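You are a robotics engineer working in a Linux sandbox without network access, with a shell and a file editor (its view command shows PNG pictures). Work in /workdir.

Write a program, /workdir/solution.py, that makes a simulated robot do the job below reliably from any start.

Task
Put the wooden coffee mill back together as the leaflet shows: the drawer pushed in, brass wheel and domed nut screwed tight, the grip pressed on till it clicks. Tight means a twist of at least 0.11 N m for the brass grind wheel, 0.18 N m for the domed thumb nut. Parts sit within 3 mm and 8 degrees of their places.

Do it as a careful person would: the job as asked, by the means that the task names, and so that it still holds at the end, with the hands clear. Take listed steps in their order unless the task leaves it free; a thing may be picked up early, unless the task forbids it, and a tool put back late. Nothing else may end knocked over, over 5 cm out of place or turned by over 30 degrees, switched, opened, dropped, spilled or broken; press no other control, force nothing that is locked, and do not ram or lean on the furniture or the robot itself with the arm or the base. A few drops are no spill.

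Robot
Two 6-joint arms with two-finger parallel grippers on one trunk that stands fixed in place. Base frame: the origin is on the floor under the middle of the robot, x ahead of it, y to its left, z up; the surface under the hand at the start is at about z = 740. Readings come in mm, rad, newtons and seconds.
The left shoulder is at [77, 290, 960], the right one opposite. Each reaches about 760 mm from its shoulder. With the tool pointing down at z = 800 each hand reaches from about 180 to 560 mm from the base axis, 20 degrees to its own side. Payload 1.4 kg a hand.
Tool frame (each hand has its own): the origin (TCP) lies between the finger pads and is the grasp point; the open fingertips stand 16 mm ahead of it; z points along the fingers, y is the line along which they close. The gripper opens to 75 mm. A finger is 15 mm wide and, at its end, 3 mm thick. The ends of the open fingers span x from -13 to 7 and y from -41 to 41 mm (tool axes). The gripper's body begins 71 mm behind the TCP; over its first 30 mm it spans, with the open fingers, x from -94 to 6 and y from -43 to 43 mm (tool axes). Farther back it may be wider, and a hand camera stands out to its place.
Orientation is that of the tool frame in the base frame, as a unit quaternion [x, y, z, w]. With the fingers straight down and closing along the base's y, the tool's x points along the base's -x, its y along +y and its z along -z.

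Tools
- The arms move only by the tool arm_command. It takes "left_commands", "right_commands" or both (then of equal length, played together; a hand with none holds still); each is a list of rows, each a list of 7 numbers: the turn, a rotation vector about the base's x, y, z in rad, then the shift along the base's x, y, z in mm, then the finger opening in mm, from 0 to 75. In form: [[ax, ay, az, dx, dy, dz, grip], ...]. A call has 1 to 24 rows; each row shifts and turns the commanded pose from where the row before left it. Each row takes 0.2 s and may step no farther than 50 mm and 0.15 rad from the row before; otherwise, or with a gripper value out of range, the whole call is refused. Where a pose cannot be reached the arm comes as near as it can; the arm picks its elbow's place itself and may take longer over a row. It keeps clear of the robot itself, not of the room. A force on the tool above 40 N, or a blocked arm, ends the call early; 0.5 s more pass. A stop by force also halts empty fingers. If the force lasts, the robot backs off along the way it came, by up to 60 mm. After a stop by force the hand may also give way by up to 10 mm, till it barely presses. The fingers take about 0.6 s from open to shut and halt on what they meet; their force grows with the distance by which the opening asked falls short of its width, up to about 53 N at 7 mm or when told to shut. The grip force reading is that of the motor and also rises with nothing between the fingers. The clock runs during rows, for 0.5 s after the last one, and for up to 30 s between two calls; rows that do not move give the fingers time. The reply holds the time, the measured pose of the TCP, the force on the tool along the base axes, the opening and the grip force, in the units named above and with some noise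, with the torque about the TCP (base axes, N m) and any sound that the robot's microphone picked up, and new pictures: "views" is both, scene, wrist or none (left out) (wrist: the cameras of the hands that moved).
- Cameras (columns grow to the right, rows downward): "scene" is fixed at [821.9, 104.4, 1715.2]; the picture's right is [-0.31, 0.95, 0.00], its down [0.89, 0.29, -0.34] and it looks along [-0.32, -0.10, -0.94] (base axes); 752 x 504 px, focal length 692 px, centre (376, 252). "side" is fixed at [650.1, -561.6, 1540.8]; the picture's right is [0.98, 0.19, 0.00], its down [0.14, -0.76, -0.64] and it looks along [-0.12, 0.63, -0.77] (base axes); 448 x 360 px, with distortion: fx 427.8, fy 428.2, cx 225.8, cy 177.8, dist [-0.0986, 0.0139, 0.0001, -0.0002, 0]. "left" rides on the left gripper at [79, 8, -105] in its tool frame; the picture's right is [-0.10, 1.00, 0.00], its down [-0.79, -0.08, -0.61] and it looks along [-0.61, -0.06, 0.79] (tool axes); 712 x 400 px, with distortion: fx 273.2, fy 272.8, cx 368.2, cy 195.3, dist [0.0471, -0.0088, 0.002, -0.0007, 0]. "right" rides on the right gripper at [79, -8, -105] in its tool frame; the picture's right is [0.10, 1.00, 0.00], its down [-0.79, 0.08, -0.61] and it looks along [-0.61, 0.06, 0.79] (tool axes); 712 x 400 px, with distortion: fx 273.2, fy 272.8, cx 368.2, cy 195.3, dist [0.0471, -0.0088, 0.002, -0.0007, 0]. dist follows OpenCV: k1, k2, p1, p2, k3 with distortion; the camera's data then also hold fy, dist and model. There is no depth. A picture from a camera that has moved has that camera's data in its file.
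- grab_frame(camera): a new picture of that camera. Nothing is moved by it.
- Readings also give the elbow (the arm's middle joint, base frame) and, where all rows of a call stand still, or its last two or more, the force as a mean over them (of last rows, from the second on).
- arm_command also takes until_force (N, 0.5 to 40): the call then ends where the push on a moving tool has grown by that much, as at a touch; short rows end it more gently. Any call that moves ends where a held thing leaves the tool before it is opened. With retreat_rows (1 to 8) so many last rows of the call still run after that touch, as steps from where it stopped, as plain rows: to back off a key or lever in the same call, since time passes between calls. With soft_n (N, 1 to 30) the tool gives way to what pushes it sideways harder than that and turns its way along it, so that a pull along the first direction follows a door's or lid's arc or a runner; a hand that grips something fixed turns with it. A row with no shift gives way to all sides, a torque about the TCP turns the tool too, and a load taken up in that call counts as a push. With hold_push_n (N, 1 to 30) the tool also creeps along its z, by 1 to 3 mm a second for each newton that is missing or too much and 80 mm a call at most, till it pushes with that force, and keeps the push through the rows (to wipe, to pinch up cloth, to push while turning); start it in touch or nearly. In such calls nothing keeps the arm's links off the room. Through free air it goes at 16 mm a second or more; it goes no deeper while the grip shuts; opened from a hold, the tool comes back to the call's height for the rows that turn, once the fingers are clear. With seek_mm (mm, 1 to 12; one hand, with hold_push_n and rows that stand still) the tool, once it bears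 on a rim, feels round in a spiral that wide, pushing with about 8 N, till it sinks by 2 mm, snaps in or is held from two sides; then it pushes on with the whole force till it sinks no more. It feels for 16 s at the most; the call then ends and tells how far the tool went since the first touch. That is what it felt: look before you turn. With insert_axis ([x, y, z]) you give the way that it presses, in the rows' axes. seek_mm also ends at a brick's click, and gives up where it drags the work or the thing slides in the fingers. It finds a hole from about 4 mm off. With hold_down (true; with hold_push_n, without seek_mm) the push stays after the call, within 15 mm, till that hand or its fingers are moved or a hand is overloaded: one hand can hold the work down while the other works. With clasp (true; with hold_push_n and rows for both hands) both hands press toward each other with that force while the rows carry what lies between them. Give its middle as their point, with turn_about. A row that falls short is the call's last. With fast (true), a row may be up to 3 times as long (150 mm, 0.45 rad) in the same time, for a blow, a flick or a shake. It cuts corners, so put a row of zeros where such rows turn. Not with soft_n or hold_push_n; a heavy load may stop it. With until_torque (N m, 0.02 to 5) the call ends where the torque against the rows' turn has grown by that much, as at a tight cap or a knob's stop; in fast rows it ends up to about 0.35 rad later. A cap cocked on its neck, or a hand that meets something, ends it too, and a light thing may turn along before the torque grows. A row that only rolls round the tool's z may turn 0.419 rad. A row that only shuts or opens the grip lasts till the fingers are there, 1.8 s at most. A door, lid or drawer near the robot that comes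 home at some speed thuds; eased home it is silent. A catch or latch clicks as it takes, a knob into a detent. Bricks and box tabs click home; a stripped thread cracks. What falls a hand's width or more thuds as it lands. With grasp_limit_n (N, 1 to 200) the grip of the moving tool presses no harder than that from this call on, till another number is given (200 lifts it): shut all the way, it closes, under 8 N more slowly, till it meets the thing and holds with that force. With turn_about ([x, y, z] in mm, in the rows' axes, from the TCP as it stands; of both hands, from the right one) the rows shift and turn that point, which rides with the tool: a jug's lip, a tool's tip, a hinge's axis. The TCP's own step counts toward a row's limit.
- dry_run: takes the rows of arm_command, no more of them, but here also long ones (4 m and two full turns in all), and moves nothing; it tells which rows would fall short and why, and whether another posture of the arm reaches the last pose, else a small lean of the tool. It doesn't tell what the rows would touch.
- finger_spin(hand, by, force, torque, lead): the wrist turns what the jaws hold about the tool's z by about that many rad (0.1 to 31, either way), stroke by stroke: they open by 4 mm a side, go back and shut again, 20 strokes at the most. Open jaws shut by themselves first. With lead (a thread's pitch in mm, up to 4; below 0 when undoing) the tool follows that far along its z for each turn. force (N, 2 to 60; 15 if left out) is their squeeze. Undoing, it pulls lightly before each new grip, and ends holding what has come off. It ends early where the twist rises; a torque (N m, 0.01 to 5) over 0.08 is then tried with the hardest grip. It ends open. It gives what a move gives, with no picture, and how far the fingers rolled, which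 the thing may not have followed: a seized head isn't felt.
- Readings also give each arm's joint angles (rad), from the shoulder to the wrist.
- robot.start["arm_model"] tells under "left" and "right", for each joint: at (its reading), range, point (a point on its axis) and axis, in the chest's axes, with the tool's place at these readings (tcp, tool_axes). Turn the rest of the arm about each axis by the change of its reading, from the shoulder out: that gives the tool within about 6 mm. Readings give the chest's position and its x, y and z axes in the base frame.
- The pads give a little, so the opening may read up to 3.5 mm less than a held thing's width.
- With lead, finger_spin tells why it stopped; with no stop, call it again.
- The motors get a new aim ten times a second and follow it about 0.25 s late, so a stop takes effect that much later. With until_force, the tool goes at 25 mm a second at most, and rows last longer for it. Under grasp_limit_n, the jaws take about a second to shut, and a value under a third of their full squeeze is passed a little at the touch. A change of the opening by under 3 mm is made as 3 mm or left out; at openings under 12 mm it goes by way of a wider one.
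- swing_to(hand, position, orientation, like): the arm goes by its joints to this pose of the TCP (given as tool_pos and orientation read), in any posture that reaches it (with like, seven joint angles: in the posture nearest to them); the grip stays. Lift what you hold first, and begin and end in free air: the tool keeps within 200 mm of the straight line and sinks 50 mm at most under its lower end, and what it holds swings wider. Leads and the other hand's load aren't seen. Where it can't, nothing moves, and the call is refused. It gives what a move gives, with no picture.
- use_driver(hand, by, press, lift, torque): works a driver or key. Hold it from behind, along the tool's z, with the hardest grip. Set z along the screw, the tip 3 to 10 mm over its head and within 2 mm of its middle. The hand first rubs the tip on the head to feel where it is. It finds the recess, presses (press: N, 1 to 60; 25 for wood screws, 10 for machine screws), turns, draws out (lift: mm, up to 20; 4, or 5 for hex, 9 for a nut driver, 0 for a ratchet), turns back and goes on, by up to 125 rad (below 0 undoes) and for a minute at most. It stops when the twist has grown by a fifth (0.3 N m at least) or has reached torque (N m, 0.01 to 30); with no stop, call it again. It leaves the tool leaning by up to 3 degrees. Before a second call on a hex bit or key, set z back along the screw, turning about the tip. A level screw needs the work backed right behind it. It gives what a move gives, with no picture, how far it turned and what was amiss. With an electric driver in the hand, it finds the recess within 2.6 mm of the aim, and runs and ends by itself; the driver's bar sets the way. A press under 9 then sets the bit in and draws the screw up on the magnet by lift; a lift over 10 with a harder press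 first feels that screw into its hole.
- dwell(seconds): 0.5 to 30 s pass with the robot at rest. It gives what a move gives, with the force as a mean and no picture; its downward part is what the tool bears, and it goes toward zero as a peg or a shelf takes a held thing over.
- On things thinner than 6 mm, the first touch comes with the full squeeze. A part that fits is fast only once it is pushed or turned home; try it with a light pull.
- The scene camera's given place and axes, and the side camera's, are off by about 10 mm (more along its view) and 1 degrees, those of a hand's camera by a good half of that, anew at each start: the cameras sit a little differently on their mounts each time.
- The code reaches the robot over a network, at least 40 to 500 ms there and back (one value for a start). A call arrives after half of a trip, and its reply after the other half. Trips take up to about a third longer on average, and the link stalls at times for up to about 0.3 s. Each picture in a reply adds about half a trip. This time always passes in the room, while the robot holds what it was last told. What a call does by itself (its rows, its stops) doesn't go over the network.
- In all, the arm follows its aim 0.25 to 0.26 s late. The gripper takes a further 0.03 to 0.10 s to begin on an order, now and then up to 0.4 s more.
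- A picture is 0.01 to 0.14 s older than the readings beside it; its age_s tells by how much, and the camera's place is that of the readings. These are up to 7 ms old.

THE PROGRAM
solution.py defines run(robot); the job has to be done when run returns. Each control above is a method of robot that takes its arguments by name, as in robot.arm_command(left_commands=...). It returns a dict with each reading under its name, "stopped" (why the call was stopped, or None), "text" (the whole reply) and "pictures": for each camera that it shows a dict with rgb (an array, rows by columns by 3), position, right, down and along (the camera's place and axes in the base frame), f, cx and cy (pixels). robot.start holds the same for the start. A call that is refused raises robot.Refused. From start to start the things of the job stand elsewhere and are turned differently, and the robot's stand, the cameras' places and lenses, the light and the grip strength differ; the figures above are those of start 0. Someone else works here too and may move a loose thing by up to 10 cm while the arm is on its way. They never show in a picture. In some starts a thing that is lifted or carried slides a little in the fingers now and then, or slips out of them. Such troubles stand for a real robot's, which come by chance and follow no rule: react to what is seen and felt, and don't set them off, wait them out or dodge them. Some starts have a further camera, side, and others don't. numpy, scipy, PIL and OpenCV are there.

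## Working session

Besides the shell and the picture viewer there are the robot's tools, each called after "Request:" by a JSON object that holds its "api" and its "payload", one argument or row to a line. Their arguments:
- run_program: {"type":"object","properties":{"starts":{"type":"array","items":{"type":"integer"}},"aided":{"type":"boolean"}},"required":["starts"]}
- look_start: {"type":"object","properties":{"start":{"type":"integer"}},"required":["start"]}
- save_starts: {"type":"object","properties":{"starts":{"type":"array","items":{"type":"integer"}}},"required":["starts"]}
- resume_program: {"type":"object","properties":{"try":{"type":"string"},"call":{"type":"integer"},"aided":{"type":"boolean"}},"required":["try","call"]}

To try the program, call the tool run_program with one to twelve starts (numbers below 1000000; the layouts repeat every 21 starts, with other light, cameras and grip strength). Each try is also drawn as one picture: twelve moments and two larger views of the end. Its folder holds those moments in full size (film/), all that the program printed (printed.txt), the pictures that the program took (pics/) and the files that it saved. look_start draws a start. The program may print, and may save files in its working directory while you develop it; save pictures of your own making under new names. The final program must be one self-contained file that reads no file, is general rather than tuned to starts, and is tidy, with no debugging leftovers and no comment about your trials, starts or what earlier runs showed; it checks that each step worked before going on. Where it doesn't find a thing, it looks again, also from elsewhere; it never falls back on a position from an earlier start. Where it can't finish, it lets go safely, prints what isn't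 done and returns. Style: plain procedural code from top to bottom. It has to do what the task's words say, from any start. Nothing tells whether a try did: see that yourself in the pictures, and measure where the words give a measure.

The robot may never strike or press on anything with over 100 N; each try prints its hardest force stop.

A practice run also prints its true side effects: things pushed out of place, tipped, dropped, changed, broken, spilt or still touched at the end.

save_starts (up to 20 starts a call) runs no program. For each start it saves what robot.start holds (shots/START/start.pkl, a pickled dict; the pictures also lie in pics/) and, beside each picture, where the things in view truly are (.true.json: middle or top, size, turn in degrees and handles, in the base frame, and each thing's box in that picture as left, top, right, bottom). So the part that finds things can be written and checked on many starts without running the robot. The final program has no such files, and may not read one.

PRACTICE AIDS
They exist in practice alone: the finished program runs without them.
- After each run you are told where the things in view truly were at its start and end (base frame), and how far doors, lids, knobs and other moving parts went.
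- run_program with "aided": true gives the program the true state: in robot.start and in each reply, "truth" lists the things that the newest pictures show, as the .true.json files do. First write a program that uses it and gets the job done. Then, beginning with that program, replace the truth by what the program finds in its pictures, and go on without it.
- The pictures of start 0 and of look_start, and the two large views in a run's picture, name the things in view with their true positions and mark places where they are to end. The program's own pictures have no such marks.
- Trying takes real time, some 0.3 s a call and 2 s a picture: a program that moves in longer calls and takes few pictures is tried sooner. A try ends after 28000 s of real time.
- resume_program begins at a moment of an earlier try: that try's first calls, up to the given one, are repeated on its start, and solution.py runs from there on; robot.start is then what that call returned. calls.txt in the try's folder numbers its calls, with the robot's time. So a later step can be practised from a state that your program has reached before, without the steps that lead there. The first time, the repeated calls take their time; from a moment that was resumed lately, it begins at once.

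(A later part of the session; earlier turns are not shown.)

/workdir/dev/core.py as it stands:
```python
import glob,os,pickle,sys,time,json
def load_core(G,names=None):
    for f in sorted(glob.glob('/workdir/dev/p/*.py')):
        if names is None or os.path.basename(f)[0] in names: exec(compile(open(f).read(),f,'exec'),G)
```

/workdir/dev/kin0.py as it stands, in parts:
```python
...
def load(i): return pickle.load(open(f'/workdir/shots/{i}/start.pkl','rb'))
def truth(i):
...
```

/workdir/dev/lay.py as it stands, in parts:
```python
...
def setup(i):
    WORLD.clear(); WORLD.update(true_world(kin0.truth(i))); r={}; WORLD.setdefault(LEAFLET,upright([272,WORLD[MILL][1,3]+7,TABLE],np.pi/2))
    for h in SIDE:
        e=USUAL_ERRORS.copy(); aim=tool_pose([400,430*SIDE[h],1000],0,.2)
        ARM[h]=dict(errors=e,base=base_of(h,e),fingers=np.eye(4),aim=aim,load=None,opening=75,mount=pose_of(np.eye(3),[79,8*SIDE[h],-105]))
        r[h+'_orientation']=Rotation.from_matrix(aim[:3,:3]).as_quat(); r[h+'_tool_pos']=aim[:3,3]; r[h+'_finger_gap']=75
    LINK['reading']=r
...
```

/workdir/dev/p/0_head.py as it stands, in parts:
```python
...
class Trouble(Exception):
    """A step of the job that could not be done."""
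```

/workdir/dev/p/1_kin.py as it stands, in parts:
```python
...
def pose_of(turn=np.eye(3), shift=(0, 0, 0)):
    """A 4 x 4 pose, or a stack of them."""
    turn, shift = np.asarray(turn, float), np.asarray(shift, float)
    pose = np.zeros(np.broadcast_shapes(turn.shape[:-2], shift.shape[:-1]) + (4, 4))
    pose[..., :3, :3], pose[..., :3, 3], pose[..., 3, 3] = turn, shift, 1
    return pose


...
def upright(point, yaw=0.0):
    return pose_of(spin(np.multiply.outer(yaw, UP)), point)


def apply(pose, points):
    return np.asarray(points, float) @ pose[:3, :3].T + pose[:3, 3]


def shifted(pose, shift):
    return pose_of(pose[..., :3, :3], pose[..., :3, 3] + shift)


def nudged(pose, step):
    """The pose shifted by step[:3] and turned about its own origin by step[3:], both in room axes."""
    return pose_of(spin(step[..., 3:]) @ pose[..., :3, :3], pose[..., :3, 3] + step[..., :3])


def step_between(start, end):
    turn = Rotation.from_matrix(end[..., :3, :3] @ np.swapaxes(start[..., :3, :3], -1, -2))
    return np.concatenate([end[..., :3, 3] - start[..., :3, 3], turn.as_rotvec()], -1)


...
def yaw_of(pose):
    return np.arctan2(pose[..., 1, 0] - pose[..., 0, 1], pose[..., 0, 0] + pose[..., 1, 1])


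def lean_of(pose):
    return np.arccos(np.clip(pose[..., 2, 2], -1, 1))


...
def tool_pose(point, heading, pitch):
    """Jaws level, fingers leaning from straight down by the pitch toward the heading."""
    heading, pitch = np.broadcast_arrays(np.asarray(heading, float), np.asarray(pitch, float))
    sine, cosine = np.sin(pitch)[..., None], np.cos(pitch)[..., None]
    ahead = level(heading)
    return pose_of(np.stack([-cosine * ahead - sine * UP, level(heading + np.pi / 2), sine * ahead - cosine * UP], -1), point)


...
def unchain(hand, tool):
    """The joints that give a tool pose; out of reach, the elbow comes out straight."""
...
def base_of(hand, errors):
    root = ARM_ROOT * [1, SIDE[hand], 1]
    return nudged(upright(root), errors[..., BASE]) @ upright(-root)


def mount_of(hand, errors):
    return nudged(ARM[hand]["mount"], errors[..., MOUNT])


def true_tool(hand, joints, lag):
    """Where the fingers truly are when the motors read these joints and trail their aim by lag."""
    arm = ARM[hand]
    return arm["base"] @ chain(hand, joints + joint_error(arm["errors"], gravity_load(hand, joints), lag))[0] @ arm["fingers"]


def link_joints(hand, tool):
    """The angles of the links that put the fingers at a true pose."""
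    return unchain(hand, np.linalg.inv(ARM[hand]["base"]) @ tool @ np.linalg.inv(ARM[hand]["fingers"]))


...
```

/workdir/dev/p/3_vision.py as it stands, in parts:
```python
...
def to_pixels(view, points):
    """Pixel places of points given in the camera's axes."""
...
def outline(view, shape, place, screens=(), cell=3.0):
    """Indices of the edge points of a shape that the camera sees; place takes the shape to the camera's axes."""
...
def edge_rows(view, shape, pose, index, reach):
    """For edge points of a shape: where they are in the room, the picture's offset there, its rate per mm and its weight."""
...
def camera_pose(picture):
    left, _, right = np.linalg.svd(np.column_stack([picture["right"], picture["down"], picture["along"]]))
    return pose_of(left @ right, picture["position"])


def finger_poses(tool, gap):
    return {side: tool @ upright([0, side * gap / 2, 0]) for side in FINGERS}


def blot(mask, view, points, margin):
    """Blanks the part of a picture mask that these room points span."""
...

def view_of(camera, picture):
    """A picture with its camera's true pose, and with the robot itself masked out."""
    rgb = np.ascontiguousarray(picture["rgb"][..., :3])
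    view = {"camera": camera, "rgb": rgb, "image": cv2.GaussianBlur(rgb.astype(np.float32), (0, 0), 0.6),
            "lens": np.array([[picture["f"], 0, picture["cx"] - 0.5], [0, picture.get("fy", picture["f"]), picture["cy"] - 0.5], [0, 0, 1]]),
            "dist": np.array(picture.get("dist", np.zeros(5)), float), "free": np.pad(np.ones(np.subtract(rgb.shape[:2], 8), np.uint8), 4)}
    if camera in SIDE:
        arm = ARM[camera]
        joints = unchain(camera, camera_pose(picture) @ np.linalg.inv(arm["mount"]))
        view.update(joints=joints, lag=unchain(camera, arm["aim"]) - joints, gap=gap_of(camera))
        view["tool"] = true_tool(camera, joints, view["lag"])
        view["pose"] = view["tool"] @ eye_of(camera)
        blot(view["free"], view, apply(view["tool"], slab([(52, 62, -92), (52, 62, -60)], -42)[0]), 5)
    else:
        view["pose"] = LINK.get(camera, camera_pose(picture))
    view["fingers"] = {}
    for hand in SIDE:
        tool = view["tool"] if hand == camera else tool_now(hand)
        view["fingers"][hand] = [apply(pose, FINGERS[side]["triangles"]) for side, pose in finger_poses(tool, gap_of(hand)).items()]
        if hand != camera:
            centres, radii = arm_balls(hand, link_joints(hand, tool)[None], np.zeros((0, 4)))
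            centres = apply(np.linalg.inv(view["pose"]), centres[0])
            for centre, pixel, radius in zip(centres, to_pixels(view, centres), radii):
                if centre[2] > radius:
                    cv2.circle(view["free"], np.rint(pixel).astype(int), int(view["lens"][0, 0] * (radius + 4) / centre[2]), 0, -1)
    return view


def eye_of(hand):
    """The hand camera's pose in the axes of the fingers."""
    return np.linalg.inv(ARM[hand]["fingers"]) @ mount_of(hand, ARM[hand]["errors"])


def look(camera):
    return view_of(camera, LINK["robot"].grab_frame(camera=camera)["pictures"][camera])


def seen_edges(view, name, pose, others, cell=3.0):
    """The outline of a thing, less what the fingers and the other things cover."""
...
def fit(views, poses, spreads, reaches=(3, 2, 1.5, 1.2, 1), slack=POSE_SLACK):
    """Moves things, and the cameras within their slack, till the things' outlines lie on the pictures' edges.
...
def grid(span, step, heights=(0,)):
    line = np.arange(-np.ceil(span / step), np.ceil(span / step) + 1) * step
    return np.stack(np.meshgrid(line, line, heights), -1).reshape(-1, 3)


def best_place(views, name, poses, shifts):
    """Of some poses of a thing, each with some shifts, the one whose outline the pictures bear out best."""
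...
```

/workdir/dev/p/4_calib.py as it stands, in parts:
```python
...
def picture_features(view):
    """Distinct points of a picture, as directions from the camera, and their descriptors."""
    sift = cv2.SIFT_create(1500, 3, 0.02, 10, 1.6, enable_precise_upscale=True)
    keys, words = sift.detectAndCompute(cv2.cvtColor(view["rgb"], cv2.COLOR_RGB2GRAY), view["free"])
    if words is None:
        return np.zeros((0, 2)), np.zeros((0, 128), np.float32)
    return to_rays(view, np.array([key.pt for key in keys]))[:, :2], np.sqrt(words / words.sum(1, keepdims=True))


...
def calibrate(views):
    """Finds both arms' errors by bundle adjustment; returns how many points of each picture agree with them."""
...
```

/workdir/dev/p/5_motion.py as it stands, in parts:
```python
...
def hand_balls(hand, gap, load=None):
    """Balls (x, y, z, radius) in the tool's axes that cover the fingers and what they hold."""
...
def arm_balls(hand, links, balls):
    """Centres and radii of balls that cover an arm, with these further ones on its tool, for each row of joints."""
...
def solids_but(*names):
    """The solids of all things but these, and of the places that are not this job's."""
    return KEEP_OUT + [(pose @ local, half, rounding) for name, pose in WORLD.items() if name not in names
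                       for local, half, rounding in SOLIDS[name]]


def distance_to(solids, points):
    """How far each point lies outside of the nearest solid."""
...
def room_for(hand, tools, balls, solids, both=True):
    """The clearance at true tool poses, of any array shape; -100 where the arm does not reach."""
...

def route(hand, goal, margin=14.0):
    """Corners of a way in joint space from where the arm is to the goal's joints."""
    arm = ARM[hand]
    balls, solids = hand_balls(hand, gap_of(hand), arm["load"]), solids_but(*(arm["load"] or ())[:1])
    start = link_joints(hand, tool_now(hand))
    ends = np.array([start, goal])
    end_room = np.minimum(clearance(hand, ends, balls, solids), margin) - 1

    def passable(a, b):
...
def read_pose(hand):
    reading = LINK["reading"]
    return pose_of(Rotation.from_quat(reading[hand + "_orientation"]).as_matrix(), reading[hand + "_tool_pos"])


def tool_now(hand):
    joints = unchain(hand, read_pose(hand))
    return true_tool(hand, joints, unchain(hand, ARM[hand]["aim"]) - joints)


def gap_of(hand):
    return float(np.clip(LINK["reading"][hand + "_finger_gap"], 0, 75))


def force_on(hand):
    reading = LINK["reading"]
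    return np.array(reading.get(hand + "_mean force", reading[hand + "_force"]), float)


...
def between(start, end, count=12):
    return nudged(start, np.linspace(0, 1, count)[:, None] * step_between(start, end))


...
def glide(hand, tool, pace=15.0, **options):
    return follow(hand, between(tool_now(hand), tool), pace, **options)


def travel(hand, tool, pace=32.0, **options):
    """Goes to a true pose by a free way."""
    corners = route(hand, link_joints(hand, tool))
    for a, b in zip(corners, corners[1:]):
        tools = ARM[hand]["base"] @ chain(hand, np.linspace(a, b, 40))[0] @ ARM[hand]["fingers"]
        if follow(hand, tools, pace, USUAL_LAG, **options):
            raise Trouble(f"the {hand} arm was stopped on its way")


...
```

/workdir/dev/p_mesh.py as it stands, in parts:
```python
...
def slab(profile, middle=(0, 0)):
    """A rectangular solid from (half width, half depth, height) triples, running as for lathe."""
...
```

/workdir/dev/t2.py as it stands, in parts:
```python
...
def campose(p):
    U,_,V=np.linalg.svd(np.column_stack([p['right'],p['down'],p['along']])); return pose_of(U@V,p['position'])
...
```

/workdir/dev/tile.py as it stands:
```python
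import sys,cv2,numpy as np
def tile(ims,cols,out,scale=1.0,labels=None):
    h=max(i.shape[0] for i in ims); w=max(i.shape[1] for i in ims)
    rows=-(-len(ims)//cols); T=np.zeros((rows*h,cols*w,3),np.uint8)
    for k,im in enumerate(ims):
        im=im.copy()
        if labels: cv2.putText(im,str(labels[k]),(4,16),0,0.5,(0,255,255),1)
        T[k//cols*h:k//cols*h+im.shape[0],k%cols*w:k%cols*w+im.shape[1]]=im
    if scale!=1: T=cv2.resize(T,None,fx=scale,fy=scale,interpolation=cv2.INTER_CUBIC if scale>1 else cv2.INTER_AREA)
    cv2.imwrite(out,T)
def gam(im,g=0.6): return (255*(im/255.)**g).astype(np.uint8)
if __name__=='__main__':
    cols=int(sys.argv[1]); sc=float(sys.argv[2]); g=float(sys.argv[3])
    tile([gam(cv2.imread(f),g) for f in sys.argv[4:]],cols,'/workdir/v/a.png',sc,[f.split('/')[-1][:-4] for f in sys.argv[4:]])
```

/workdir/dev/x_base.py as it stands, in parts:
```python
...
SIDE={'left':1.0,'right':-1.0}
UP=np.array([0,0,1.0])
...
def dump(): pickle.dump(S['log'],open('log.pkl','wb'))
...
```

View /workdir/v/a.png

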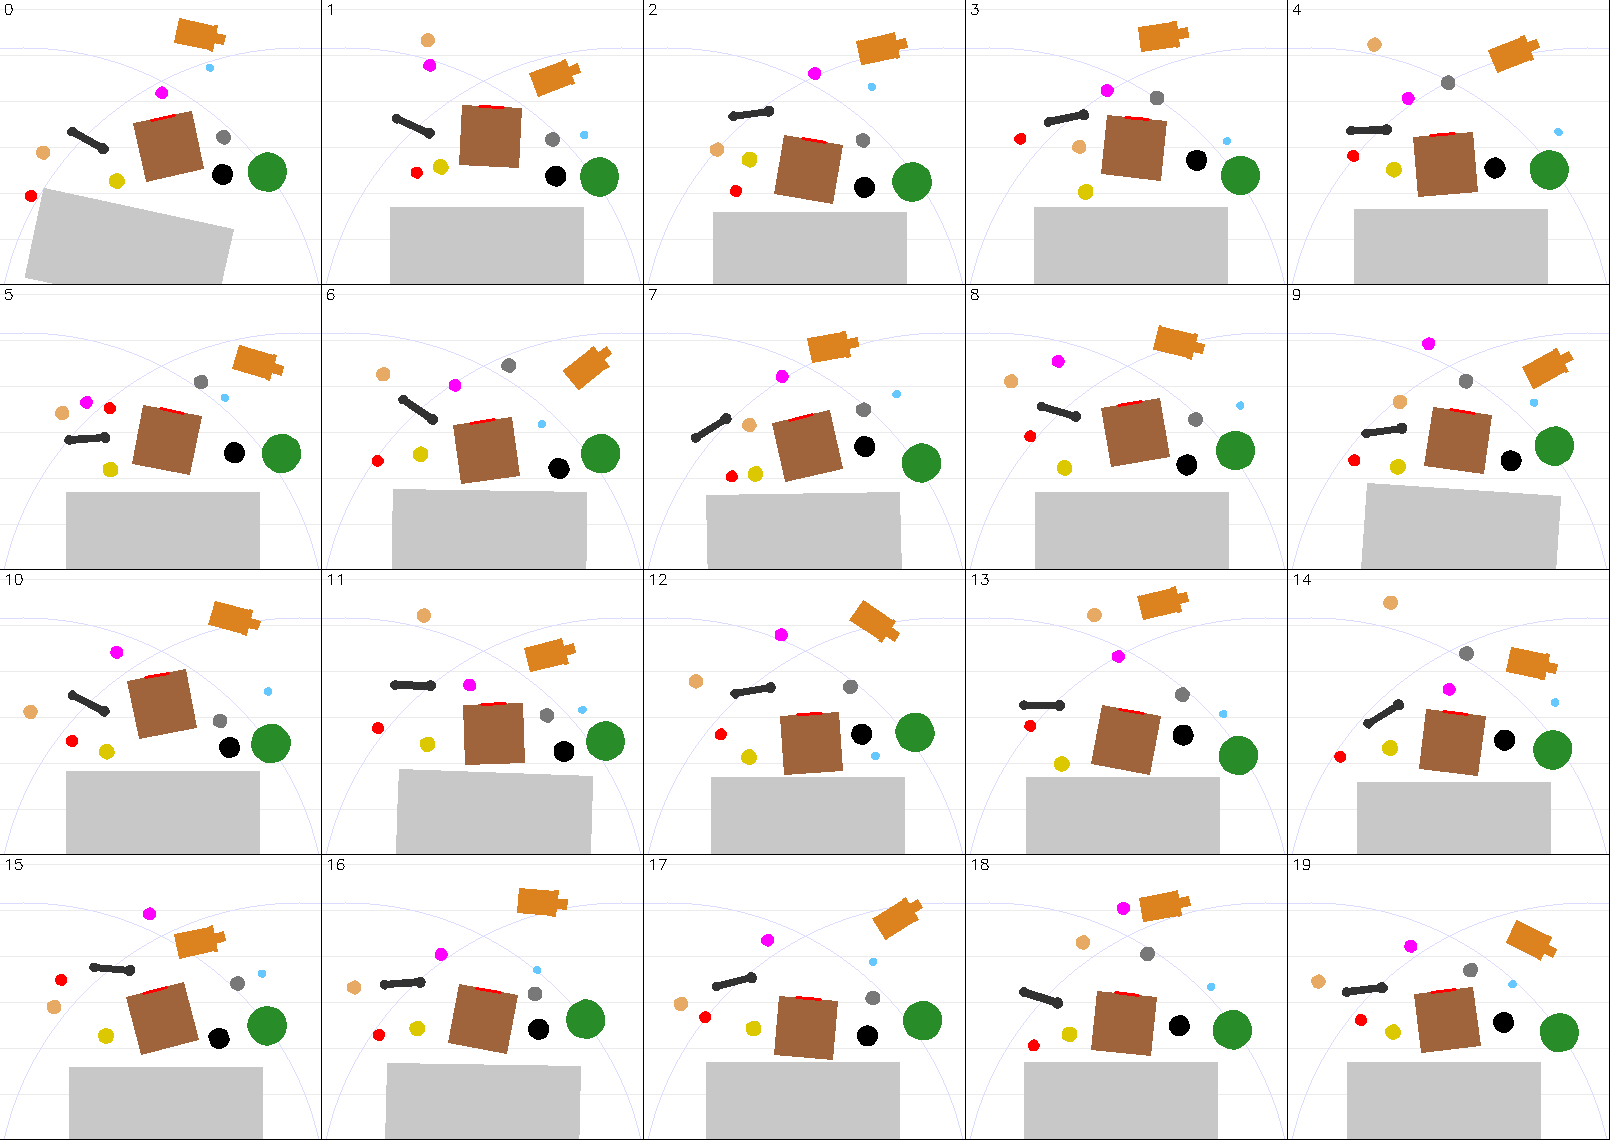

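```bash
cd /workdir/dev; mkdir -p old; mv ba.py crops.py e?.py g?.py geo.py geo[0-3].py kfit*.py p_mesh.py t1.py t3.py x_*.py X*.pkl views3.pkl zoom.py old/ 2>/dev/null
cat > p/6_survey.py <<'E'
# ---------------------------------------------------------------- getting to know the room

def begin(robot):
    LINK.update(robot=robot, reading=robot.start)
    for hand in SIDE:
        ARM[hand] = {"mount": np.linalg.inv(read_pose(hand)) @ camera_pose(robot.start["pictures"][hand]),
                     "errors": USUAL_ERRORS, "base": base_of(hand, USUAL_ERRORS), "fingers": np.eye(4),
                     "aim": read_pose(hand), "opening": 75.0, "load": None}


def park(hand):
    travel(hand, tool_pose([390, 400 * SIDE[hand], 1030], 0, 10 * DEGREE))


def watching(hand, eyes, target, pitches, turns=0.0):
    """Tool poses that put the hand's camera at these places, facing a target."""
    sight = target - eyes
    tools = tool_pose(np.zeros(3), np.arctan2(sight[:, 1], sight[:, 0]) + turns, pitches)
    return shifted(tools, eyes - tools[:, :3, :3] @ eye_of(hand)[:3, 3])


def calibration_views(hand, count=17):
    """Pictures of the work from postures that are as unlike as can be."""
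    random, target = np.random.default_rng(1), WORLD[MILL][:3, 3] + 70 * UP
    eyes = random.uniform([370, 30, 830], [660, 340, 1060], (2500, 3)) * [1, SIDE[hand], 1]
    sight = target - eyes
    pitches = np.arctan2(np.hypot(*sight.T[:2]), -sight[:, 2]) + random.uniform(-38, -10, len(eyes)) * DEGREE
    tools = watching(hand, eyes, target, pitches, random.uniform(-0.45, 0.45, len(eyes)))
    tools = (tools @ upright(np.zeros(3), random.uniform(-0.25, 0.25, len(eyes))))[abs(pitches - 0.45) < 0.53]
    tools = tools[room_for(hand, tools, hand_balls(hand, 75), solids_but()) > 32]
    links = link_joints(hand, tools) * [1.5, 1, 1, 1, 1, 0.7]
    chosen = [0]
    while len(chosen) < count:
        chosen.append(int(cdist(links, links[chosen]).min(1).argmax()))
    views, last = [], chosen[0]
    while chosen:
        last = chosen.pop(int(cdist(links[[last]], links[chosen]).argmin()))
        travel(hand, tools[last], margin=24, opening=(75, 45, 20)[len(views) % 3], rest=2)
        views.append(look(hand))
    park(hand)
    return views


def find_fingers(hand, views):
    """Finds where the fingers stand before the hand's camera."""
    fingers, camera = np.eye(4), mount_of(hand, ARM[hand]["errors"])
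    trust = 1 / np.r_[1.5, 1.5, 1.5, np.full(3, 0.3 * DEGREE)] ** 2
    for reach in (6, 4, 3, 2, 1.5, 1.5):
        system, pull = np.diag(trust), -trust * step_between(np.eye(4), fingers)
        for view in views:
            view = {**view, "pose": camera}
            places = {side: np.linalg.inv(camera) @ pose for side, pose in finger_poses(fingers, view["gap"]).items()}
            for side, place in places.items():
                shape = {**FINGERS[side], "sharp": FINGERS[side]["sharp"] & False}
                index = outline(view, shape, place, [apply(places[-side], FINGERS[-side]["triangles"])])
                index = index[shape["points"][index, 2] > -35]
                if len(index) > 4:
                    points, offset, rate, weight = edge_rows(view, shape, camera @ place, index, reach)
                    rows = np.c_[rate, np.cross(points, rate)]
                    system += rows.T @ (rows * weight[:, None]) / len(views)
                    pull += rows.T @ (weight * offset) / len(views)
        fingers = nudged(fingers, np.linalg.solve(system, pull))
    ARM[hand]["fingers"] = fingers


def survey():
    """Calibrates both arms and sets the room's frame level with the mill's foot; returns the pictures taken."""
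    views = [view for hand in SIDE for view in calibration_views(hand)]
    agreeing = calibrate(views)
    for hand in SIDE:
        own = [view for view in views if view["camera"] == hand]
        if sum(count > 25 for view, count in zip(views, agreeing) if view["camera"] == hand) < 9:
            raise Trouble(f"the {hand} arm could not be calibrated")
        find_fingers(hand, own)
    views = [placed_view(view, view["pose"]) for view in views]

    mill, _ = best_place(views[::2], MILL, [WORLD[MILL] @ upright(np.zeros(3), turn) for turn in np.arange(-2, 3) * 2 * DEGREE],
                         grid(24, 3, np.arange(-12, 13, 3)))
    loose = np.r_[5, 5, 5, np.full(3, 2 * DEGREE)]
    poses, quality, _ = fit(views, {MILL: mill}, {MILL: loose}, (8, 6, 4, 3, 2, 2, 1.5, 1.2), POSE_SLACK / 4)
    if quality[MILL][0] < 0.5:
        raise Trouble("the hand cameras do not find the mill")
    WORLD[MILL] = upright([*WORLD[MILL][:2, 3], TABLE], yaw_of(poses[MILL]))
    change = WORLD[MILL] @ np.linalg.inv(poses[MILL])
    for hand in SIDE:
        ARM[hand]["base"] = change @ ARM[hand]["base"]
    return [placed_view(view, change @ view["pose"]) for view in views]


E
python3 - <<'E'
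import re
s=open('/workdir/dev/p/3_vision.py').read()
a=s.index('def view_of'); b=s.index('def eye_of')
s=s[:a]+'''def view_of(camera, picture):
    """A picture with what the arms read when it was taken."""
    rgb = np.ascontiguousarray(picture["rgb"][..., :3])
    view = {"camera": camera, "rgb": rgb, "image": cv2.GaussianBlur(rgb.astype(np.float32), (0, 0), 0.6),
            "lens": np.array([[picture["f"], 0, picture["cx"] - 0.5], [0, picture.get("fy", picture["f"]), picture["cy"] - 0.5], [0, 0, 1]]),
            "dist": np.array(picture.get("dist", np.zeros(5)), float), "arms": {hand: (*posture(hand), gap_of(hand)) for hand in SIDE}}
    if camera not in SIDE:
        return placed_view(view, LINK.get(camera, camera_pose(picture)))
    view["joints"], view["lag"], view["gap"] = view["arms"][camera]
    return placed_view(view, true_tool(camera, view["joints"], view["lag"]) @ eye_of(camera))


def placed_view(view, pose):
    """A view with its camera at this pose, and with the robot's own body masked out."""
    view = {**view, "pose": pose, "free": np.pad(np.ones(np.subtract(view["rgb"].shape[:2], 8), np.uint8), 4), "fingers": {}}
    view.pop("slope", None)
    for hand, (joints, lag, gap) in view["arms"].items():
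        if hand == view["camera"]:
            tool = view["tool"] = pose @ np.linalg.inv(eye_of(hand))
            blot(view["free"], view, apply(tool, slab([(52, 62, -92), (52, 62, -60)], -42)[0]), 5)
        else:
            tool = true_tool(hand, joints, lag)
            centres, radii = arm_balls(hand, link_joints(hand, tool)[None], np.zeros((0, 4)))
            centres = apply(np.linalg.inv(pose), centres[0])
            for centre, pixel, radius in zip(centres, to_pixels(view, centres), radii):
                if centre[2] > radius:
                    cv2.circle(view["free"], np.rint(pixel).astype(int), int(view["lens"][0, 0] * (radius + 4) / centre[2]), 0, -1)
        view["fingers"][hand] = [apply(place, FINGERS[side]["triangles"]) for side, place in finger_poses(tool, gap).items()]
    return view


'''+s[b:]
open('/workdir/dev/p/3_vision.py','w').write(s)
s=open('/workdir/dev/p/4_calib.py').read()
s=s.replace('''    keys, words = sift.detectAndCompute(cv2.cvtColor(view["rgb"], cv2.COLOR_RGB2GRAY), view["free"])
''','''    mask = view["free"].copy()
    for triangles in view["fingers"][view["camera"]]:
        blot(mask, view, triangles.reshape(-1, 3), 20)
    keys, words = sift.detectAndCompute(cv2.cvtColor(view["rgb"], cv2.COLOR_RGB2GRAY), mask)
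''')
open('/workdir/dev/p/4_calib.py','w').write(s)
s=open('/workdir/dev/p/5_motion.py').read()
s=s.replace('''def tool_now(hand):
    joints = unchain(hand, read_pose(hand))
    return true_tool(hand, joints, unchain(hand, ARM[hand]["aim"]) - joints)
''','''def posture(hand):
    """The motors' angles, and by how much they trail their aim."""
    joints = unchain(hand, read_pose(hand))
    return joints, unchain(hand, ARM[hand]["aim"]) - joints


def tool_now(hand):
    return true_tool(hand, *posture(hand))
''')
s=s.replace('''def travel(hand, tool, pace=32.0, **options):
    """Goes to a true pose by a free way."""
    corners = route(hand, link_joints(hand, tool))''','''def travel(hand, tool, pace=32.0, margin=14.0, **options):
    """Goes to a true pose by a free way."""
    corners = route(hand, link_joints(hand, tool), margin)''').replace("def route(hand, goal, margin=14.0):","def route(hand, goal, margin):")
open('/workdir/dev/p/5_motion.py','w').write(s)
E
cat > h.py <<'E'
# ================= DEV HARNESS
import pickle,glob,os,time,sys,traceback
np.set_printoptions(precision=1,suppress=True,linewidth=190)
NAMES={'table mill box':MILL,'grounds tray':DRAWER,'cone burr':CONE,'ring burr':BURR,'white sleeve':SLEEVE,'green hopper':HOPPER,'brass grind wheel':WHEEL,'red lock ring':LOCK,'black crank':CRANK,'domed thumb nut':NUT,'wooden crank grip':GRIP,'leaflet':LEAFLET}
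ORIGIN={CRANK:[-38,0,0],DRAWER:[0,-23.6,0]}
DEV={'truth':{},'calls':0,'verbose':False,'n':0}
def note_truth(r):
    t=r.get('truth')
    if t:
        for x in (t['things'] if isinstance(t,dict) else t):
            if x['name'] in NAMES and not (x['name']=='leaflet' and x['centre'][1]<-400): DEV['truth'][NAMES[x['name']]]=x
def true_world():
    return {n:upright([*t['centre'][:2],t['foot_top_z'][0]],np.radians(t['yaw']))@upright(ORIGIN.get(n,[0,0,0])) for n,t in DEV['truth'].items()}
class Proxy:
    def __init__(s,r): s.r=r; s.start=r.start; s.Refused=r.Refused; note_truth(r.start)
    def __getattr__(s,k):
        def f(**kw):
            DEV['calls']+=1; r=getattr(s.r,k)(**kw); note_truth(r)
            if r.get('stopped'): print('   [%d] STOP'%DEV['calls'],str(r['stopped'])[:200])
            ex={k:v for k,v in r.items() if k not in('pictures','text','truth','stopped','time_s','chest position','chest axes') and not k.startswith(('left_','right_'))}
            if ex: print('   [%d]'%DEV['calls'],str(ex)[:300])
            return r
        return f
def slim(v): return {k:x for k,x in v.items() if k not in('image','slope')}
def fat(v): v['image']=cv2.GaussianBlur(v['rgb'].astype(np.float32),(0,0),0.6); return v
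def checkpoint(name,**more):
    LINK['reading']=r=LINK['robot'].dwell(seconds=0.5)
    pickle.dump(dict(ARM=ARM,WORLD=WORLD,LINK={k:v for k,v in LINK.items() if k not in('robot','reading')},reading={k:v for k,v in r.items() if k!='pictures'},DEV=DEV,name=name,more=more),open(f'ck_{name}.pkl','wb'))
    print('CK',name,'call',DEV['calls'],'t',r['time_s'],'cpu %.0f'%time.process_time())
def restore(robot):
    if robot.start['time_s']==0: return None
    best=None
    for f in glob.glob('/workdir/runs/*/ck_*.pkl'):
        c=pickle.load(open(f,'rb')); r=c['reading']
        d=abs(r['time_s']-robot.start['time_s'])+sum(abs(np.subtract(r[h+'_tool_pos'],robot.start[h+'_tool_pos'])).sum() for h in SIDE)
        if best is None or d<best[0]: best=d,c,f
    d,c,f=best; print('restored',f,'diff %.2f'%d); ARM.update(c['ARM']); WORLD.update(c['WORLD']); LINK.update(c['LINK']); DEV.update(c['DEV']); LINK.update(robot=robot,reading=robot.start); return c['name']
def overlay(v,poses=None,g=0.7):
    poses=poses or WORLD; im=(255*(v['rgb'][...,::-1]/255.)**g).astype(np.uint8); im=cv2.resize(im,None,fx=2,fy=2,interpolation=cv2.INTER_CUBIC); inv=np.linalg.inv(v['pose'])
    for n,P in poses.items():
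        i=seen_edges(v,n,P,{**WORLD,**poses})
        for p in to_pixels(v,apply(inv@P,SHAPES[n]['points'][i]))*2+.5: cv2.circle(im,(int(p[0]*8),int(p[1]*8)),7,(255,0,255),-1,cv2.LINE_AA,3)
    return im
def shot(tag,*views):
    for v in views: DEV['n']+=1; cv2.imwrite(f"ov_{DEV['n']:03d}_{tag}_{v['camera']}.jpg",overlay(v))
def rep(hand,tag=''):
    T=tool_now(hand); r=LINK['reading']; d=step_between(ARM[hand]['aim'],read_pose(hand))
    print(' ',tag,hand[0],'p',T[:3,3],'lag',d[:3],np.degrees(d[3:]),'F',force_on(hand),'T',np.round(np.array(r[hand+'_torque'])*100),'gap',r[hand+'_finger_gap'],r[hand+'_grasp_force'])
def compare(names=None):
    T=true_world(); G=WORLD[MILL]@np.linalg.inv(T[MILL])
    for n in names or WORLD:
        if n in T and n in WORLD: print('   %-12s'%n,WORLD[n][:3,3],'err',WORLD[n][:3,3]-T[n][:3,3],'yaw %.1f/%.0f'%(np.degrees(yaw_of(WORLD[n])),DEV['truth'][n]['yaw']),'lean %.1f/%s'%(np.degrees(lean_of(WORLD[n])),DEV['truth'][n]['tilt']))
E
cat > e5.py <<'E'
STANDING=np.r_[8,8,0.3,1e-3,1e-3,0.1]
def run(robot):
    robot=Proxy(robot); begin(robot)
    for h in SIDE: glide(h,shifted(tool_now(h),[10,0,55]),25)
    WORLD.update(true_world()); WORLD.setdefault(LEAFLET,upright([272,0,TABLE],np.pi/2))
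    for h in SIDE: park(h)
    scene=look('scene'); WORLD.update(true_world())
    views=survey()
    pickle.dump([slim(v) for v in views+[scene]],open('views.pkl','wb'))
    for h in SIDE: e=ARM[h]['errors']; d=step_between(np.eye(4),ARM[h]['fingers']); print(h,np.degrees(e[OFFSET]),e[MOUNT][:3],'fingers',d[:3],np.degrees(d[3:]))
    poses,q,_=fit(views,dict(WORLD),{n:STANDING for n in WORLD},(8,6,4,3,2,1.5,1.2),POSE_SLACK/4); WORLD.update(poses); print({k:round(v[0],2) for k,v in q.items()})
    compare(); shot('cal',*views[::6]); checkpoint('cal')
E
./mk.sh p/*.py h.py e5.py
```

```text
built
```

Request:
{"api": "run_program", "payload": {
  "starts": [1,7],
  "aided": true
}}

```text
start 1: the program crashed; ended at 3 s after 2 calls; force stops 0; side effects: none; picture: runs/008_start1/film.png
truly, at the start (base frame, mm): table mill box middle [524.0, -15.0, 835.0], turned 87.0 degrees; cone burr middle [518.0, -150.0, 753.0], turned 118.0 degrees; ring burr middle [438.0, -157.0, 750.0], turned 74.0 degrees; white sleeve middle [528.0, -219.0, 751.0], turned 88.0 degrees; green hopper middle [437.0, -252.0, 764.0], turned 90.0 degrees; red lock ring middle [446.0, 145.0, 744.0], turned 80.0 degrees; black crank middle [547.0, 153.0, 751.0], turned 66.0 degrees; grounds tray middle [655.0, -159.0, 759.0], turned 21.0 degrees; brass grind wheel middle [458.0, 93.0, 746.0], turned 105.0 degrees; domed thumb nut middle [679.0, 117.0, 751.0], turned 68.0 degrees; wooden crank grip middle [734.0, 121.0, 759.0], turned 99.0 degrees; leaflet middle [261.0, -620.0, 873.0], turned 90.0 degrees; blue clock rim middle [490.0, -415.0, 749.0], turned 90.0 degrees; deck board middle [380.0, 730.0, 747.0], turned 180.0 degrees; tide clock case middle [515.0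, -620.0, 760.0], turned 90.0 degrees
truly, at the end (base frame, mm): table mill box middle [524.0, -15.0, 835.0], turned 87.0 degrees; cone burr middle [518.0, -150.0, 753.0], turned 118.0 degrees; ring burr middle [438.0, -157.0, 750.0], turned 74.0 degrees; white sleeve middle [528.0, -219.0, 751.0], turned 88.0 degrees; green hopper middle [437.0, -252.0, 764.0], turned 90.0 degrees; red lock ring middle [446.0, 145.0, 744.0], turned 80.0 degrees; black crank middle [547.0, 153.0, 751.0], turned 66.0 degrees; grounds tray middle [655.0, -159.0, 759.0], turned 21.0 degrees; brass grind wheel middle [458.0, 93.0, 746.0], turned 105.0 degrees; domed thumb nut middle [679.0, 117.0, 751.0], turned 68.0 degrees; wooden crank grip middle [734.0, 121.0, 759.0], turned 99.0 degrees; leaflet middle [261.0, -620.0, 873.0], turned 90.0 degrees; blue clock rim middle [490.0, -415.0, 749.0], turned 90.0 degrees; tide clock case middle [515.0, -620.0, 760.0], turned 90.0 degrees; deck board middle [380.0, 730.0, 747.0], turned 180.0 degrees
   [1] {'left hand out of reach, approached as far as the arm can': 'row 4 (row 4: joint 4 at its end (1 is at the shoulder); short by 8.0 mm and 0.0 rad)', "left joints allow a turn about the tool's z of": [1.571, -2.793]}
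   [2] {'right hand out of reach, approached as far as the arm can': 'row 4 (row 4: joint 4 at its end (1 is at the shoulder); short by 9.0 mm and 0.0 rad)', "right joints allow a turn about the tool's z of": [2.793, -1.396]}
Traceback (most recent call last):
  File "solution.py", line 993, in run
    for h in SIDE: park(h)
                   ~~~~^^^
  File "solution.py", line 858, in park
    travel(hand, tool_pose([390, 400 * SIDE[hand], 1030], 0, 10 * DEGREE))
    ~~~~~~^^^^^^^^^^^^^^^^^^^^^^^^^^^^^^^^^^^^^^^^^^^^^^^^^^^^^^^^^^^^^^^^
  File "solution.py", line 827, in travel
    corners = route(hand, link_joints(hand, tool), margin)
  File "solution.py", line 743, in route
    raise Trouble(f"the {hand} arm finds no free way")
<run_path>.Trouble: the left arm finds no free way

start 7: the program crashed; ended at 3 s after 2 calls; force stops 0; side effects: none; picture: runs/008_start7/film.png
truly, at the start (base frame, mm): table mill box middle [471.0, -4.0, 835.0], turned 103.0 degrees; cone burr middle [550.0, -126.0, 753.0], turned 72.0 degrees; ring burr middle [470.0, -129.0, 750.0], turned 121.0 degrees; white sleeve middle [584.0, -198.0, 751.0], turned 61.0 degrees; green hopper middle [434.0, -252.0, 764.0], turned 94.0 degrees; red lock ring middle [405.0, 160.0, 744.0], turned 79.0 degrees; black crank middle [510.0, 205.0, 751.0], turned 122.0 degrees; grounds tray middle [688.0, -62.0, 759.0], turned 10.0 degrees; brass grind wheel middle [410.0, 109.0, 746.0], turned 76.0 degrees; domed thumb nut middle [622.0, 51.0, 751.0], turned 111.0 degrees; wooden crank grip middle [517.0, 122.0, 759.0], turned 70.0 degrees; leaflet middle [261.0, -620.0, 873.0], turned 90.0 degrees; leaflet middle [269.0, 3.0, 873.0], turned 91.0 degrees; blue clock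 rim middle [490.0, -415.0, 749.0], turned 90.0 degrees; tide clock case middle [515.0, -620.0, 760.0], turned 90.0 degrees; clock cell middle [644.0, -485.0, 755.0], turned 90.0 degrees
truly, at the end (base frame, mm): table mill box middle [471.0, -4.0, 835.0], turned 103.0 degrees; cone burr middle [550.0, -126.0, 753.0], turned 72.0 degrees; ring burr middle [470.0, -129.0, 750.0], turned 121.0 degrees; white sleeve middle [584.0, -198.0, 751.0], turned 61.0 degrees; green hopper middle [434.0, -252.0, 764.0], turned 94.0 degrees; red lock ring middle [405.0, 160.0, 744.0], turned 79.0 degrees; black crank middle [510.0, 205.0, 751.0], turned 122.0 degrees; grounds tray middle [688.0, -62.0, 759.0], turned 10.0 degrees; brass grind wheel middle [410.0, 109.0, 746.0], turned 76.0 degrees; domed thumb nut middle [622.0, 51.0, 751.0], turned 111.0 degrees; wooden crank grip middle [517.0, 122.0, 759.0], turned 70.0 degrees; leaflet middle [269.0, 3.0, 873.0], turned 91.0 degrees; leaflet middle [261.0, -620.0, 873.0], turned 90.0 degrees; blue clock rim middle [490.0, -415.0, 749.0], turned 90.0 degrees; tide clock case middle [515.0, -620.0, 760.0], turned 90.0 degrees
   [1] {'left hand out of reach, approached as far as the arm can': 'row 4 (row 4: joint 4 at its end (1 is at the shoulder); short by 15.0 mm and 0.0 rad)', "left joints allow a turn about the tool's z of": [2.618, -1.571]}
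   [2] {'right hand out of reach, approached as far as the arm can': 'row 4 (row 4: joint 4 at its end (1 is at the shoulder); short by 9.0 mm and 0.0 rad)', "right joints allow a turn about the tool's z of": [2.793, -1.571]}
Traceback (most recent call last):
  File "solution.py", line 993, in run
    for h in SIDE: park(h)
                   ~~~~^^^
  File "solution.py", line 858, in park
    travel(hand, tool_pose([390, 400 * SIDE[hand], 1030], 0, 10 * DEGREE))
    ~~~~~~^^^^^^^^^^^^^^^^^^^^^^^^^^^^^^^^^^^^^^^^^^^^^^^^^^^^^^^^^^^^^^^^
  File "solution.py", line 827, in travel
    corners = route(hand, link_joints(hand, tool), margin)
  File "solution.py", line 743, in route
    raise Trouble(f"the {hand} arm finds no free way")
<run_path>.Trouble: the left arm finds no free way
```

```bash
cd /workdir/dev; cat > t5.py <<'E'
from lay import *
for i in range(20):
    s=kin0.load(i); setup(i); o=f'{i} '
    for h in SIDE:
        T=pose_of(Rotation.from_quat(s[h+'_orientation']).as_matrix(),s[h+'_tool_pos']); q=unchain(h,T)
        G=tool_pose(T[:3,3]+[0,0,55],0,np.radians(20)); P=between(T,G)
        o+=f"{T[:3,3]} w {q[3]:.2f} wmax {unchain(h,P)[:,3].max():.2f} room {distance_to(solids_but(),arm_balls(h,q[None],hand_balls(h,75))[0])[0].min():.0f} | "
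    print(o)
for p in (10,20,25): print(unchain('left',tool_pose([390,400,1030],0,np.radians(p)))*10)
E
python3 t5.py
```

```text
0 [304.4 136.5 994.9] w 1.40 wmax 1.40 room -1 | [ 307.1 -299.3  994.7] w 1.37 wmax 1.37 room 67 | 
1 [263.3 457.2 993.5] w 1.37 wmax 1.37 room 101 | [ 258.3 -467.3  992.6] w 1.36 wmax 1.36 room -26 | 
2 [293.7 159.4 994.4] w 1.38 wmax 1.38 room 17 | [ 262.1 -457.5  992.3] w 1.36 wmax 1.36 room -26 | 
3 [264.9 455.  994.1] w 1.37 wmax 1.37 room 101 | [ 257.2 -469.6  993.1] w 1.36 wmax 1.36 room -25 | 
4 [253.7 471.5 993.4] w 1.37 wmax 1.37 room 101 | [ 301.4 -143.5  994.6] w 1.40 wmax 1.40 room 18 | 
5 [257.8 463.1 992.8] w 1.36 wmax 1.36 room 101 | [ 262.2 -458.8 1030.3] w 1.51 wmax 1.51 room 11 | 
6 [289.5 166.  994.4] w 1.38 wmax 1.38 room -1 | [ 263.1 -457.9  993.9] w 1.37 wmax 1.37 room -24 | 
7 [297.9 149.  995. ] w 1.39 wmax 1.39 room 15 | [ 264.  -460.7  993.5] w 1.37 wmax 1.37 room -25 | 
8 [254.7 470.9 993.7] w 1.37 wmax 1.37 room 101 | [ 269.2 -455.4  993.8] w 1.37 wmax 1.37 room -24 | 
9 [299.9 144.4 994.8] w 1.40 wmax 1.40 room -2 | [ 259.3 -466.1  992.1] w 1.36 wmax 1.36 room -26 | 
10 [285.9 172.5 994.5] w 1.38 wmax 1.38 room -2 | [ 306.4 -136.   995.2] w 1.39 wmax 1.39 room 6 | 
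11 [264.  455.9 993.7] w 1.37 wmax 1.37 room 101 | [ 311.8 -119.8  994.5] w 1.41 wmax 1.41 room 16 | 
12 [257.6 468.  993.1] w 1.37 wmax 1.37 room 101 | [ 266.7 -458.8  992.8] w 1.36 wmax 1.36 room -26 | 
13 [ 259.1  463.3 1028. ] w 1.50 wmax 1.50 room 101 | [ 264.4 -461.4  992.7] w 1.36 wmax 1.36 room -26 | 
14 [295.2 156.6 994.9] w 1.39 wmax 1.39 room 18 | [ 262.1 -458.6  993.4] w 1.37 wmax 1.37 room -25 | 
15 [298.4 149.4 994.9] w 1.39 wmax 1.39 room 21 | [ 267.3 -458.4  993.2] w 1.36 wmax 1.36 room -25 | 
16 [ 303.2  141.  1021.1] w 1.50 wmax 1.50 room 27 | [ 274.4 -448.9  993.1] w 1.37 wmax 1.37 room -25 | 
17 [255.3 472.6 993.7] w 1.37 wmax 1.37 room 101 | [ 267.6 -452.   992.3] w 1.36 wmax 1.36 room -26 | 
18 [ 256.   465.6 1013.5] w 1.44 wmax 1.44 room 101 | [ 266.6 -458.9  994.7] w 1.37 wmax 1.37 room -24 | 
19 [249.7 478.3 993.5] w 1.37 wmax 1.37 room 102 | [ 274.1 -449.2  993.1] w 1.37 wmax 1.37 room -25 | 
[ 2.8  3.2 12.4 14.2 -0.5  2.8]
[ 3.1  1.5 14.6 12.  -1.   2.9]
[ 3.2  0.7 15.7 10.9 -1.3  2.9]
```

```bash
cd /workdir/dev; python3 -c "
import kin0
for i in (0,2,7):
    T=kin0.truth(i)
    for n,t in T.items():
        if 'leaf' in n or t['centre'][1]<-330 or t['centre'][1]>400: print(i,n,t['centre'],t['size'],t['yaw'],t['foot_top_z'])
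"; python3 tile.py 2 1 0.7 ../shots/2/pics/000_right.png ../shots/2/pics/000_left.png ../shots/6/pics/000_right.png ../shots/6/pics/000_left.png
```

```text
0 leaflet [271.0, 70.0, 873.0] [420.0, 193.0, 265.0] 78.0 [740.0, 1005.0]
0 blue clock rim [490.0, -415.0, 749.0] [172.0, 172.0, 18.0] 90.0 [740.0, 758.0]
0 leaflet2 [261.0, -620.0, 873.0] [420.0, 193.0, 265.0] 90.0 [740.0, 1005.0]
0 red clock hand [634.0, -393.0, 746.0] [15.0, 78.0, 12.0] 160.0 [740.0, 752.0]
2 leaflet2 [261.0, -620.0, 873.0] [420.0, 193.0, 265.0] 90.0 [740.0, 1005.0]
2 leaflet [261.0, -10.0, 873.0] [420.0, 193.0, 265.0] 90.0 [740.0, 1005.0]
2 blue clock rim [490.0, -415.0, 749.0] [172.0, 172.0, 18.0] 90.0 [740.0, 758.0]
2 tide clock case [515.0, -620.0, 760.0] [170.0, 200.0, 41.0] 90.0 [740.0, 781.0]
7 leaflet2 [261.0, -620.0, 873.0] [420.0, 193.0, 265.0] 90.0 [740.0, 1005.0]
7 leaflet [269.0, 3.0, 873.0] [420.0, 193.0, 265.0] 91.0 [740.0, 1005.0]
7 blue clock rim [490.0, -415.0, 749.0] [172.0, 172.0, 18.0] 90.0 [740.0, 758.0]
7 tide clock case [515.0, -620.0, 760.0] [170.0, 200.0, 41.0] 90.0 [740.0, 781.0]
7 clock cell [644.0, -485.0, 755.0] [50.0, 14.0, 14.0] 90.0 [747.0, 763.0]
```

View /workdir/v/a.png

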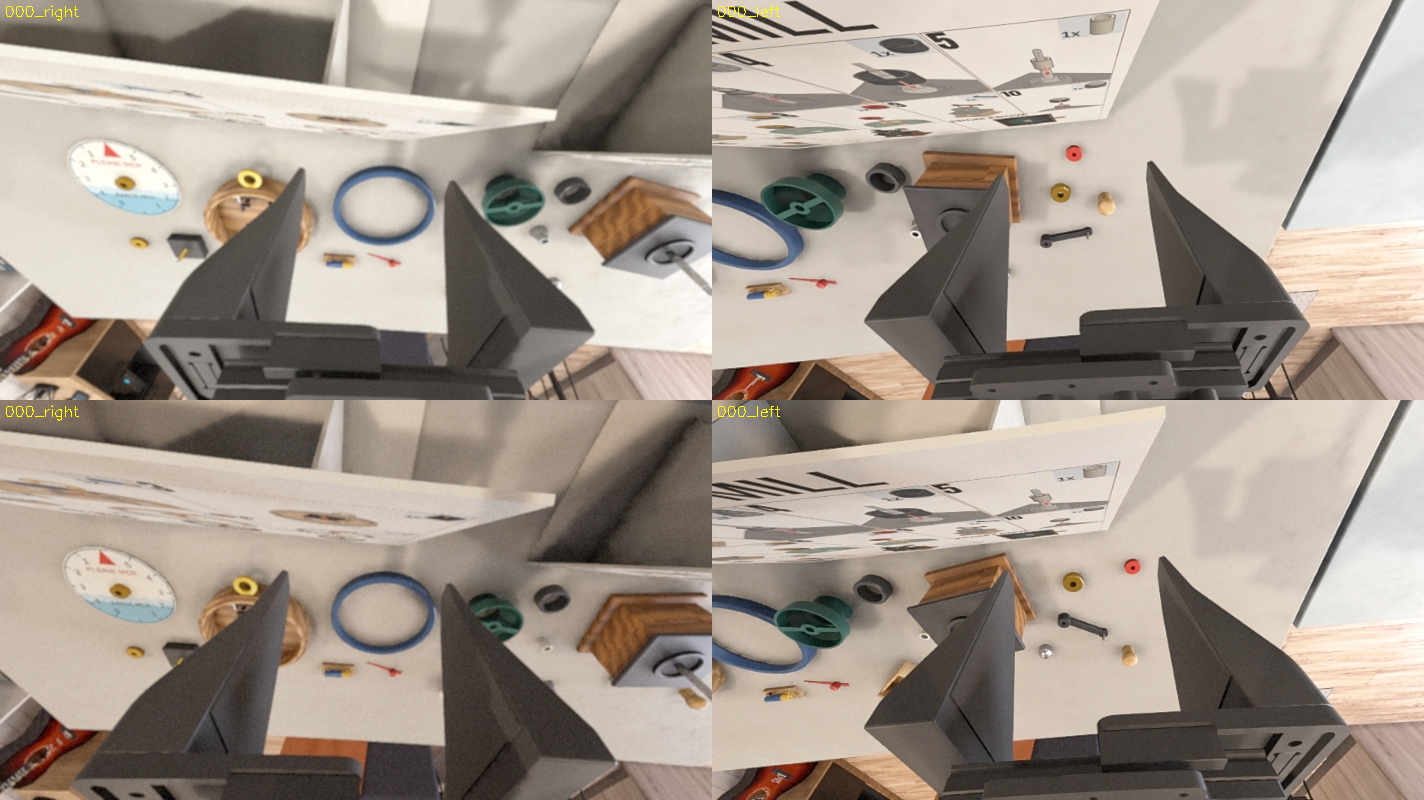

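```bash
cd /workdir/dev; cat > t6.py <<'E'
from t2 import *
from tile import *
import kin0
RES=pickle.load(open('cal4.pkl','rb')); allv,A=RES['006_start7']; ARM.update(A)
ims=[]
for i,c in ((7,'scene'),(2,'scene'),(0,'side'),(2,'side'),(7,'side'),(4,'side'),(6,'side')):
    s=kin0.load(i)
    if c not in s['pictures']: continue
    p=s['pictures'][c]; v=dict(lens=np.array([[p['f'],0,p['cx']-.5],[0,p.get('fy',p['f']),p['cy']-.5],[0,0,1]]),dist=np.array(p.get('dist',np.zeros(5)),float)); C=np.linalg.inv(campose(p))
    im=gam(p['rgb'][...,::-1].copy(),.8)
    for n,t in kin0.truth(i).items():
        if 'leaf' in n:
            P=upright([*t['centre'][:2],740],np.radians(t['yaw']))
            q=to_pixels(v,apply(C@P,[[-210,-96.5,2],[210,-96.5,2],[210,55,265],[-210,55,265]]))
            cv2.polylines(im,[np.rint(q).astype(np.int32)],True,(255,0,255),1)
    ims.append(im if c=='scene' else cv2.resize(im,None,fx=1.4,fy=1.4))
tile(ims[:4],2,'/workdir/v/a.png')
E
python3 t6.py
```

```text
(no output)
```

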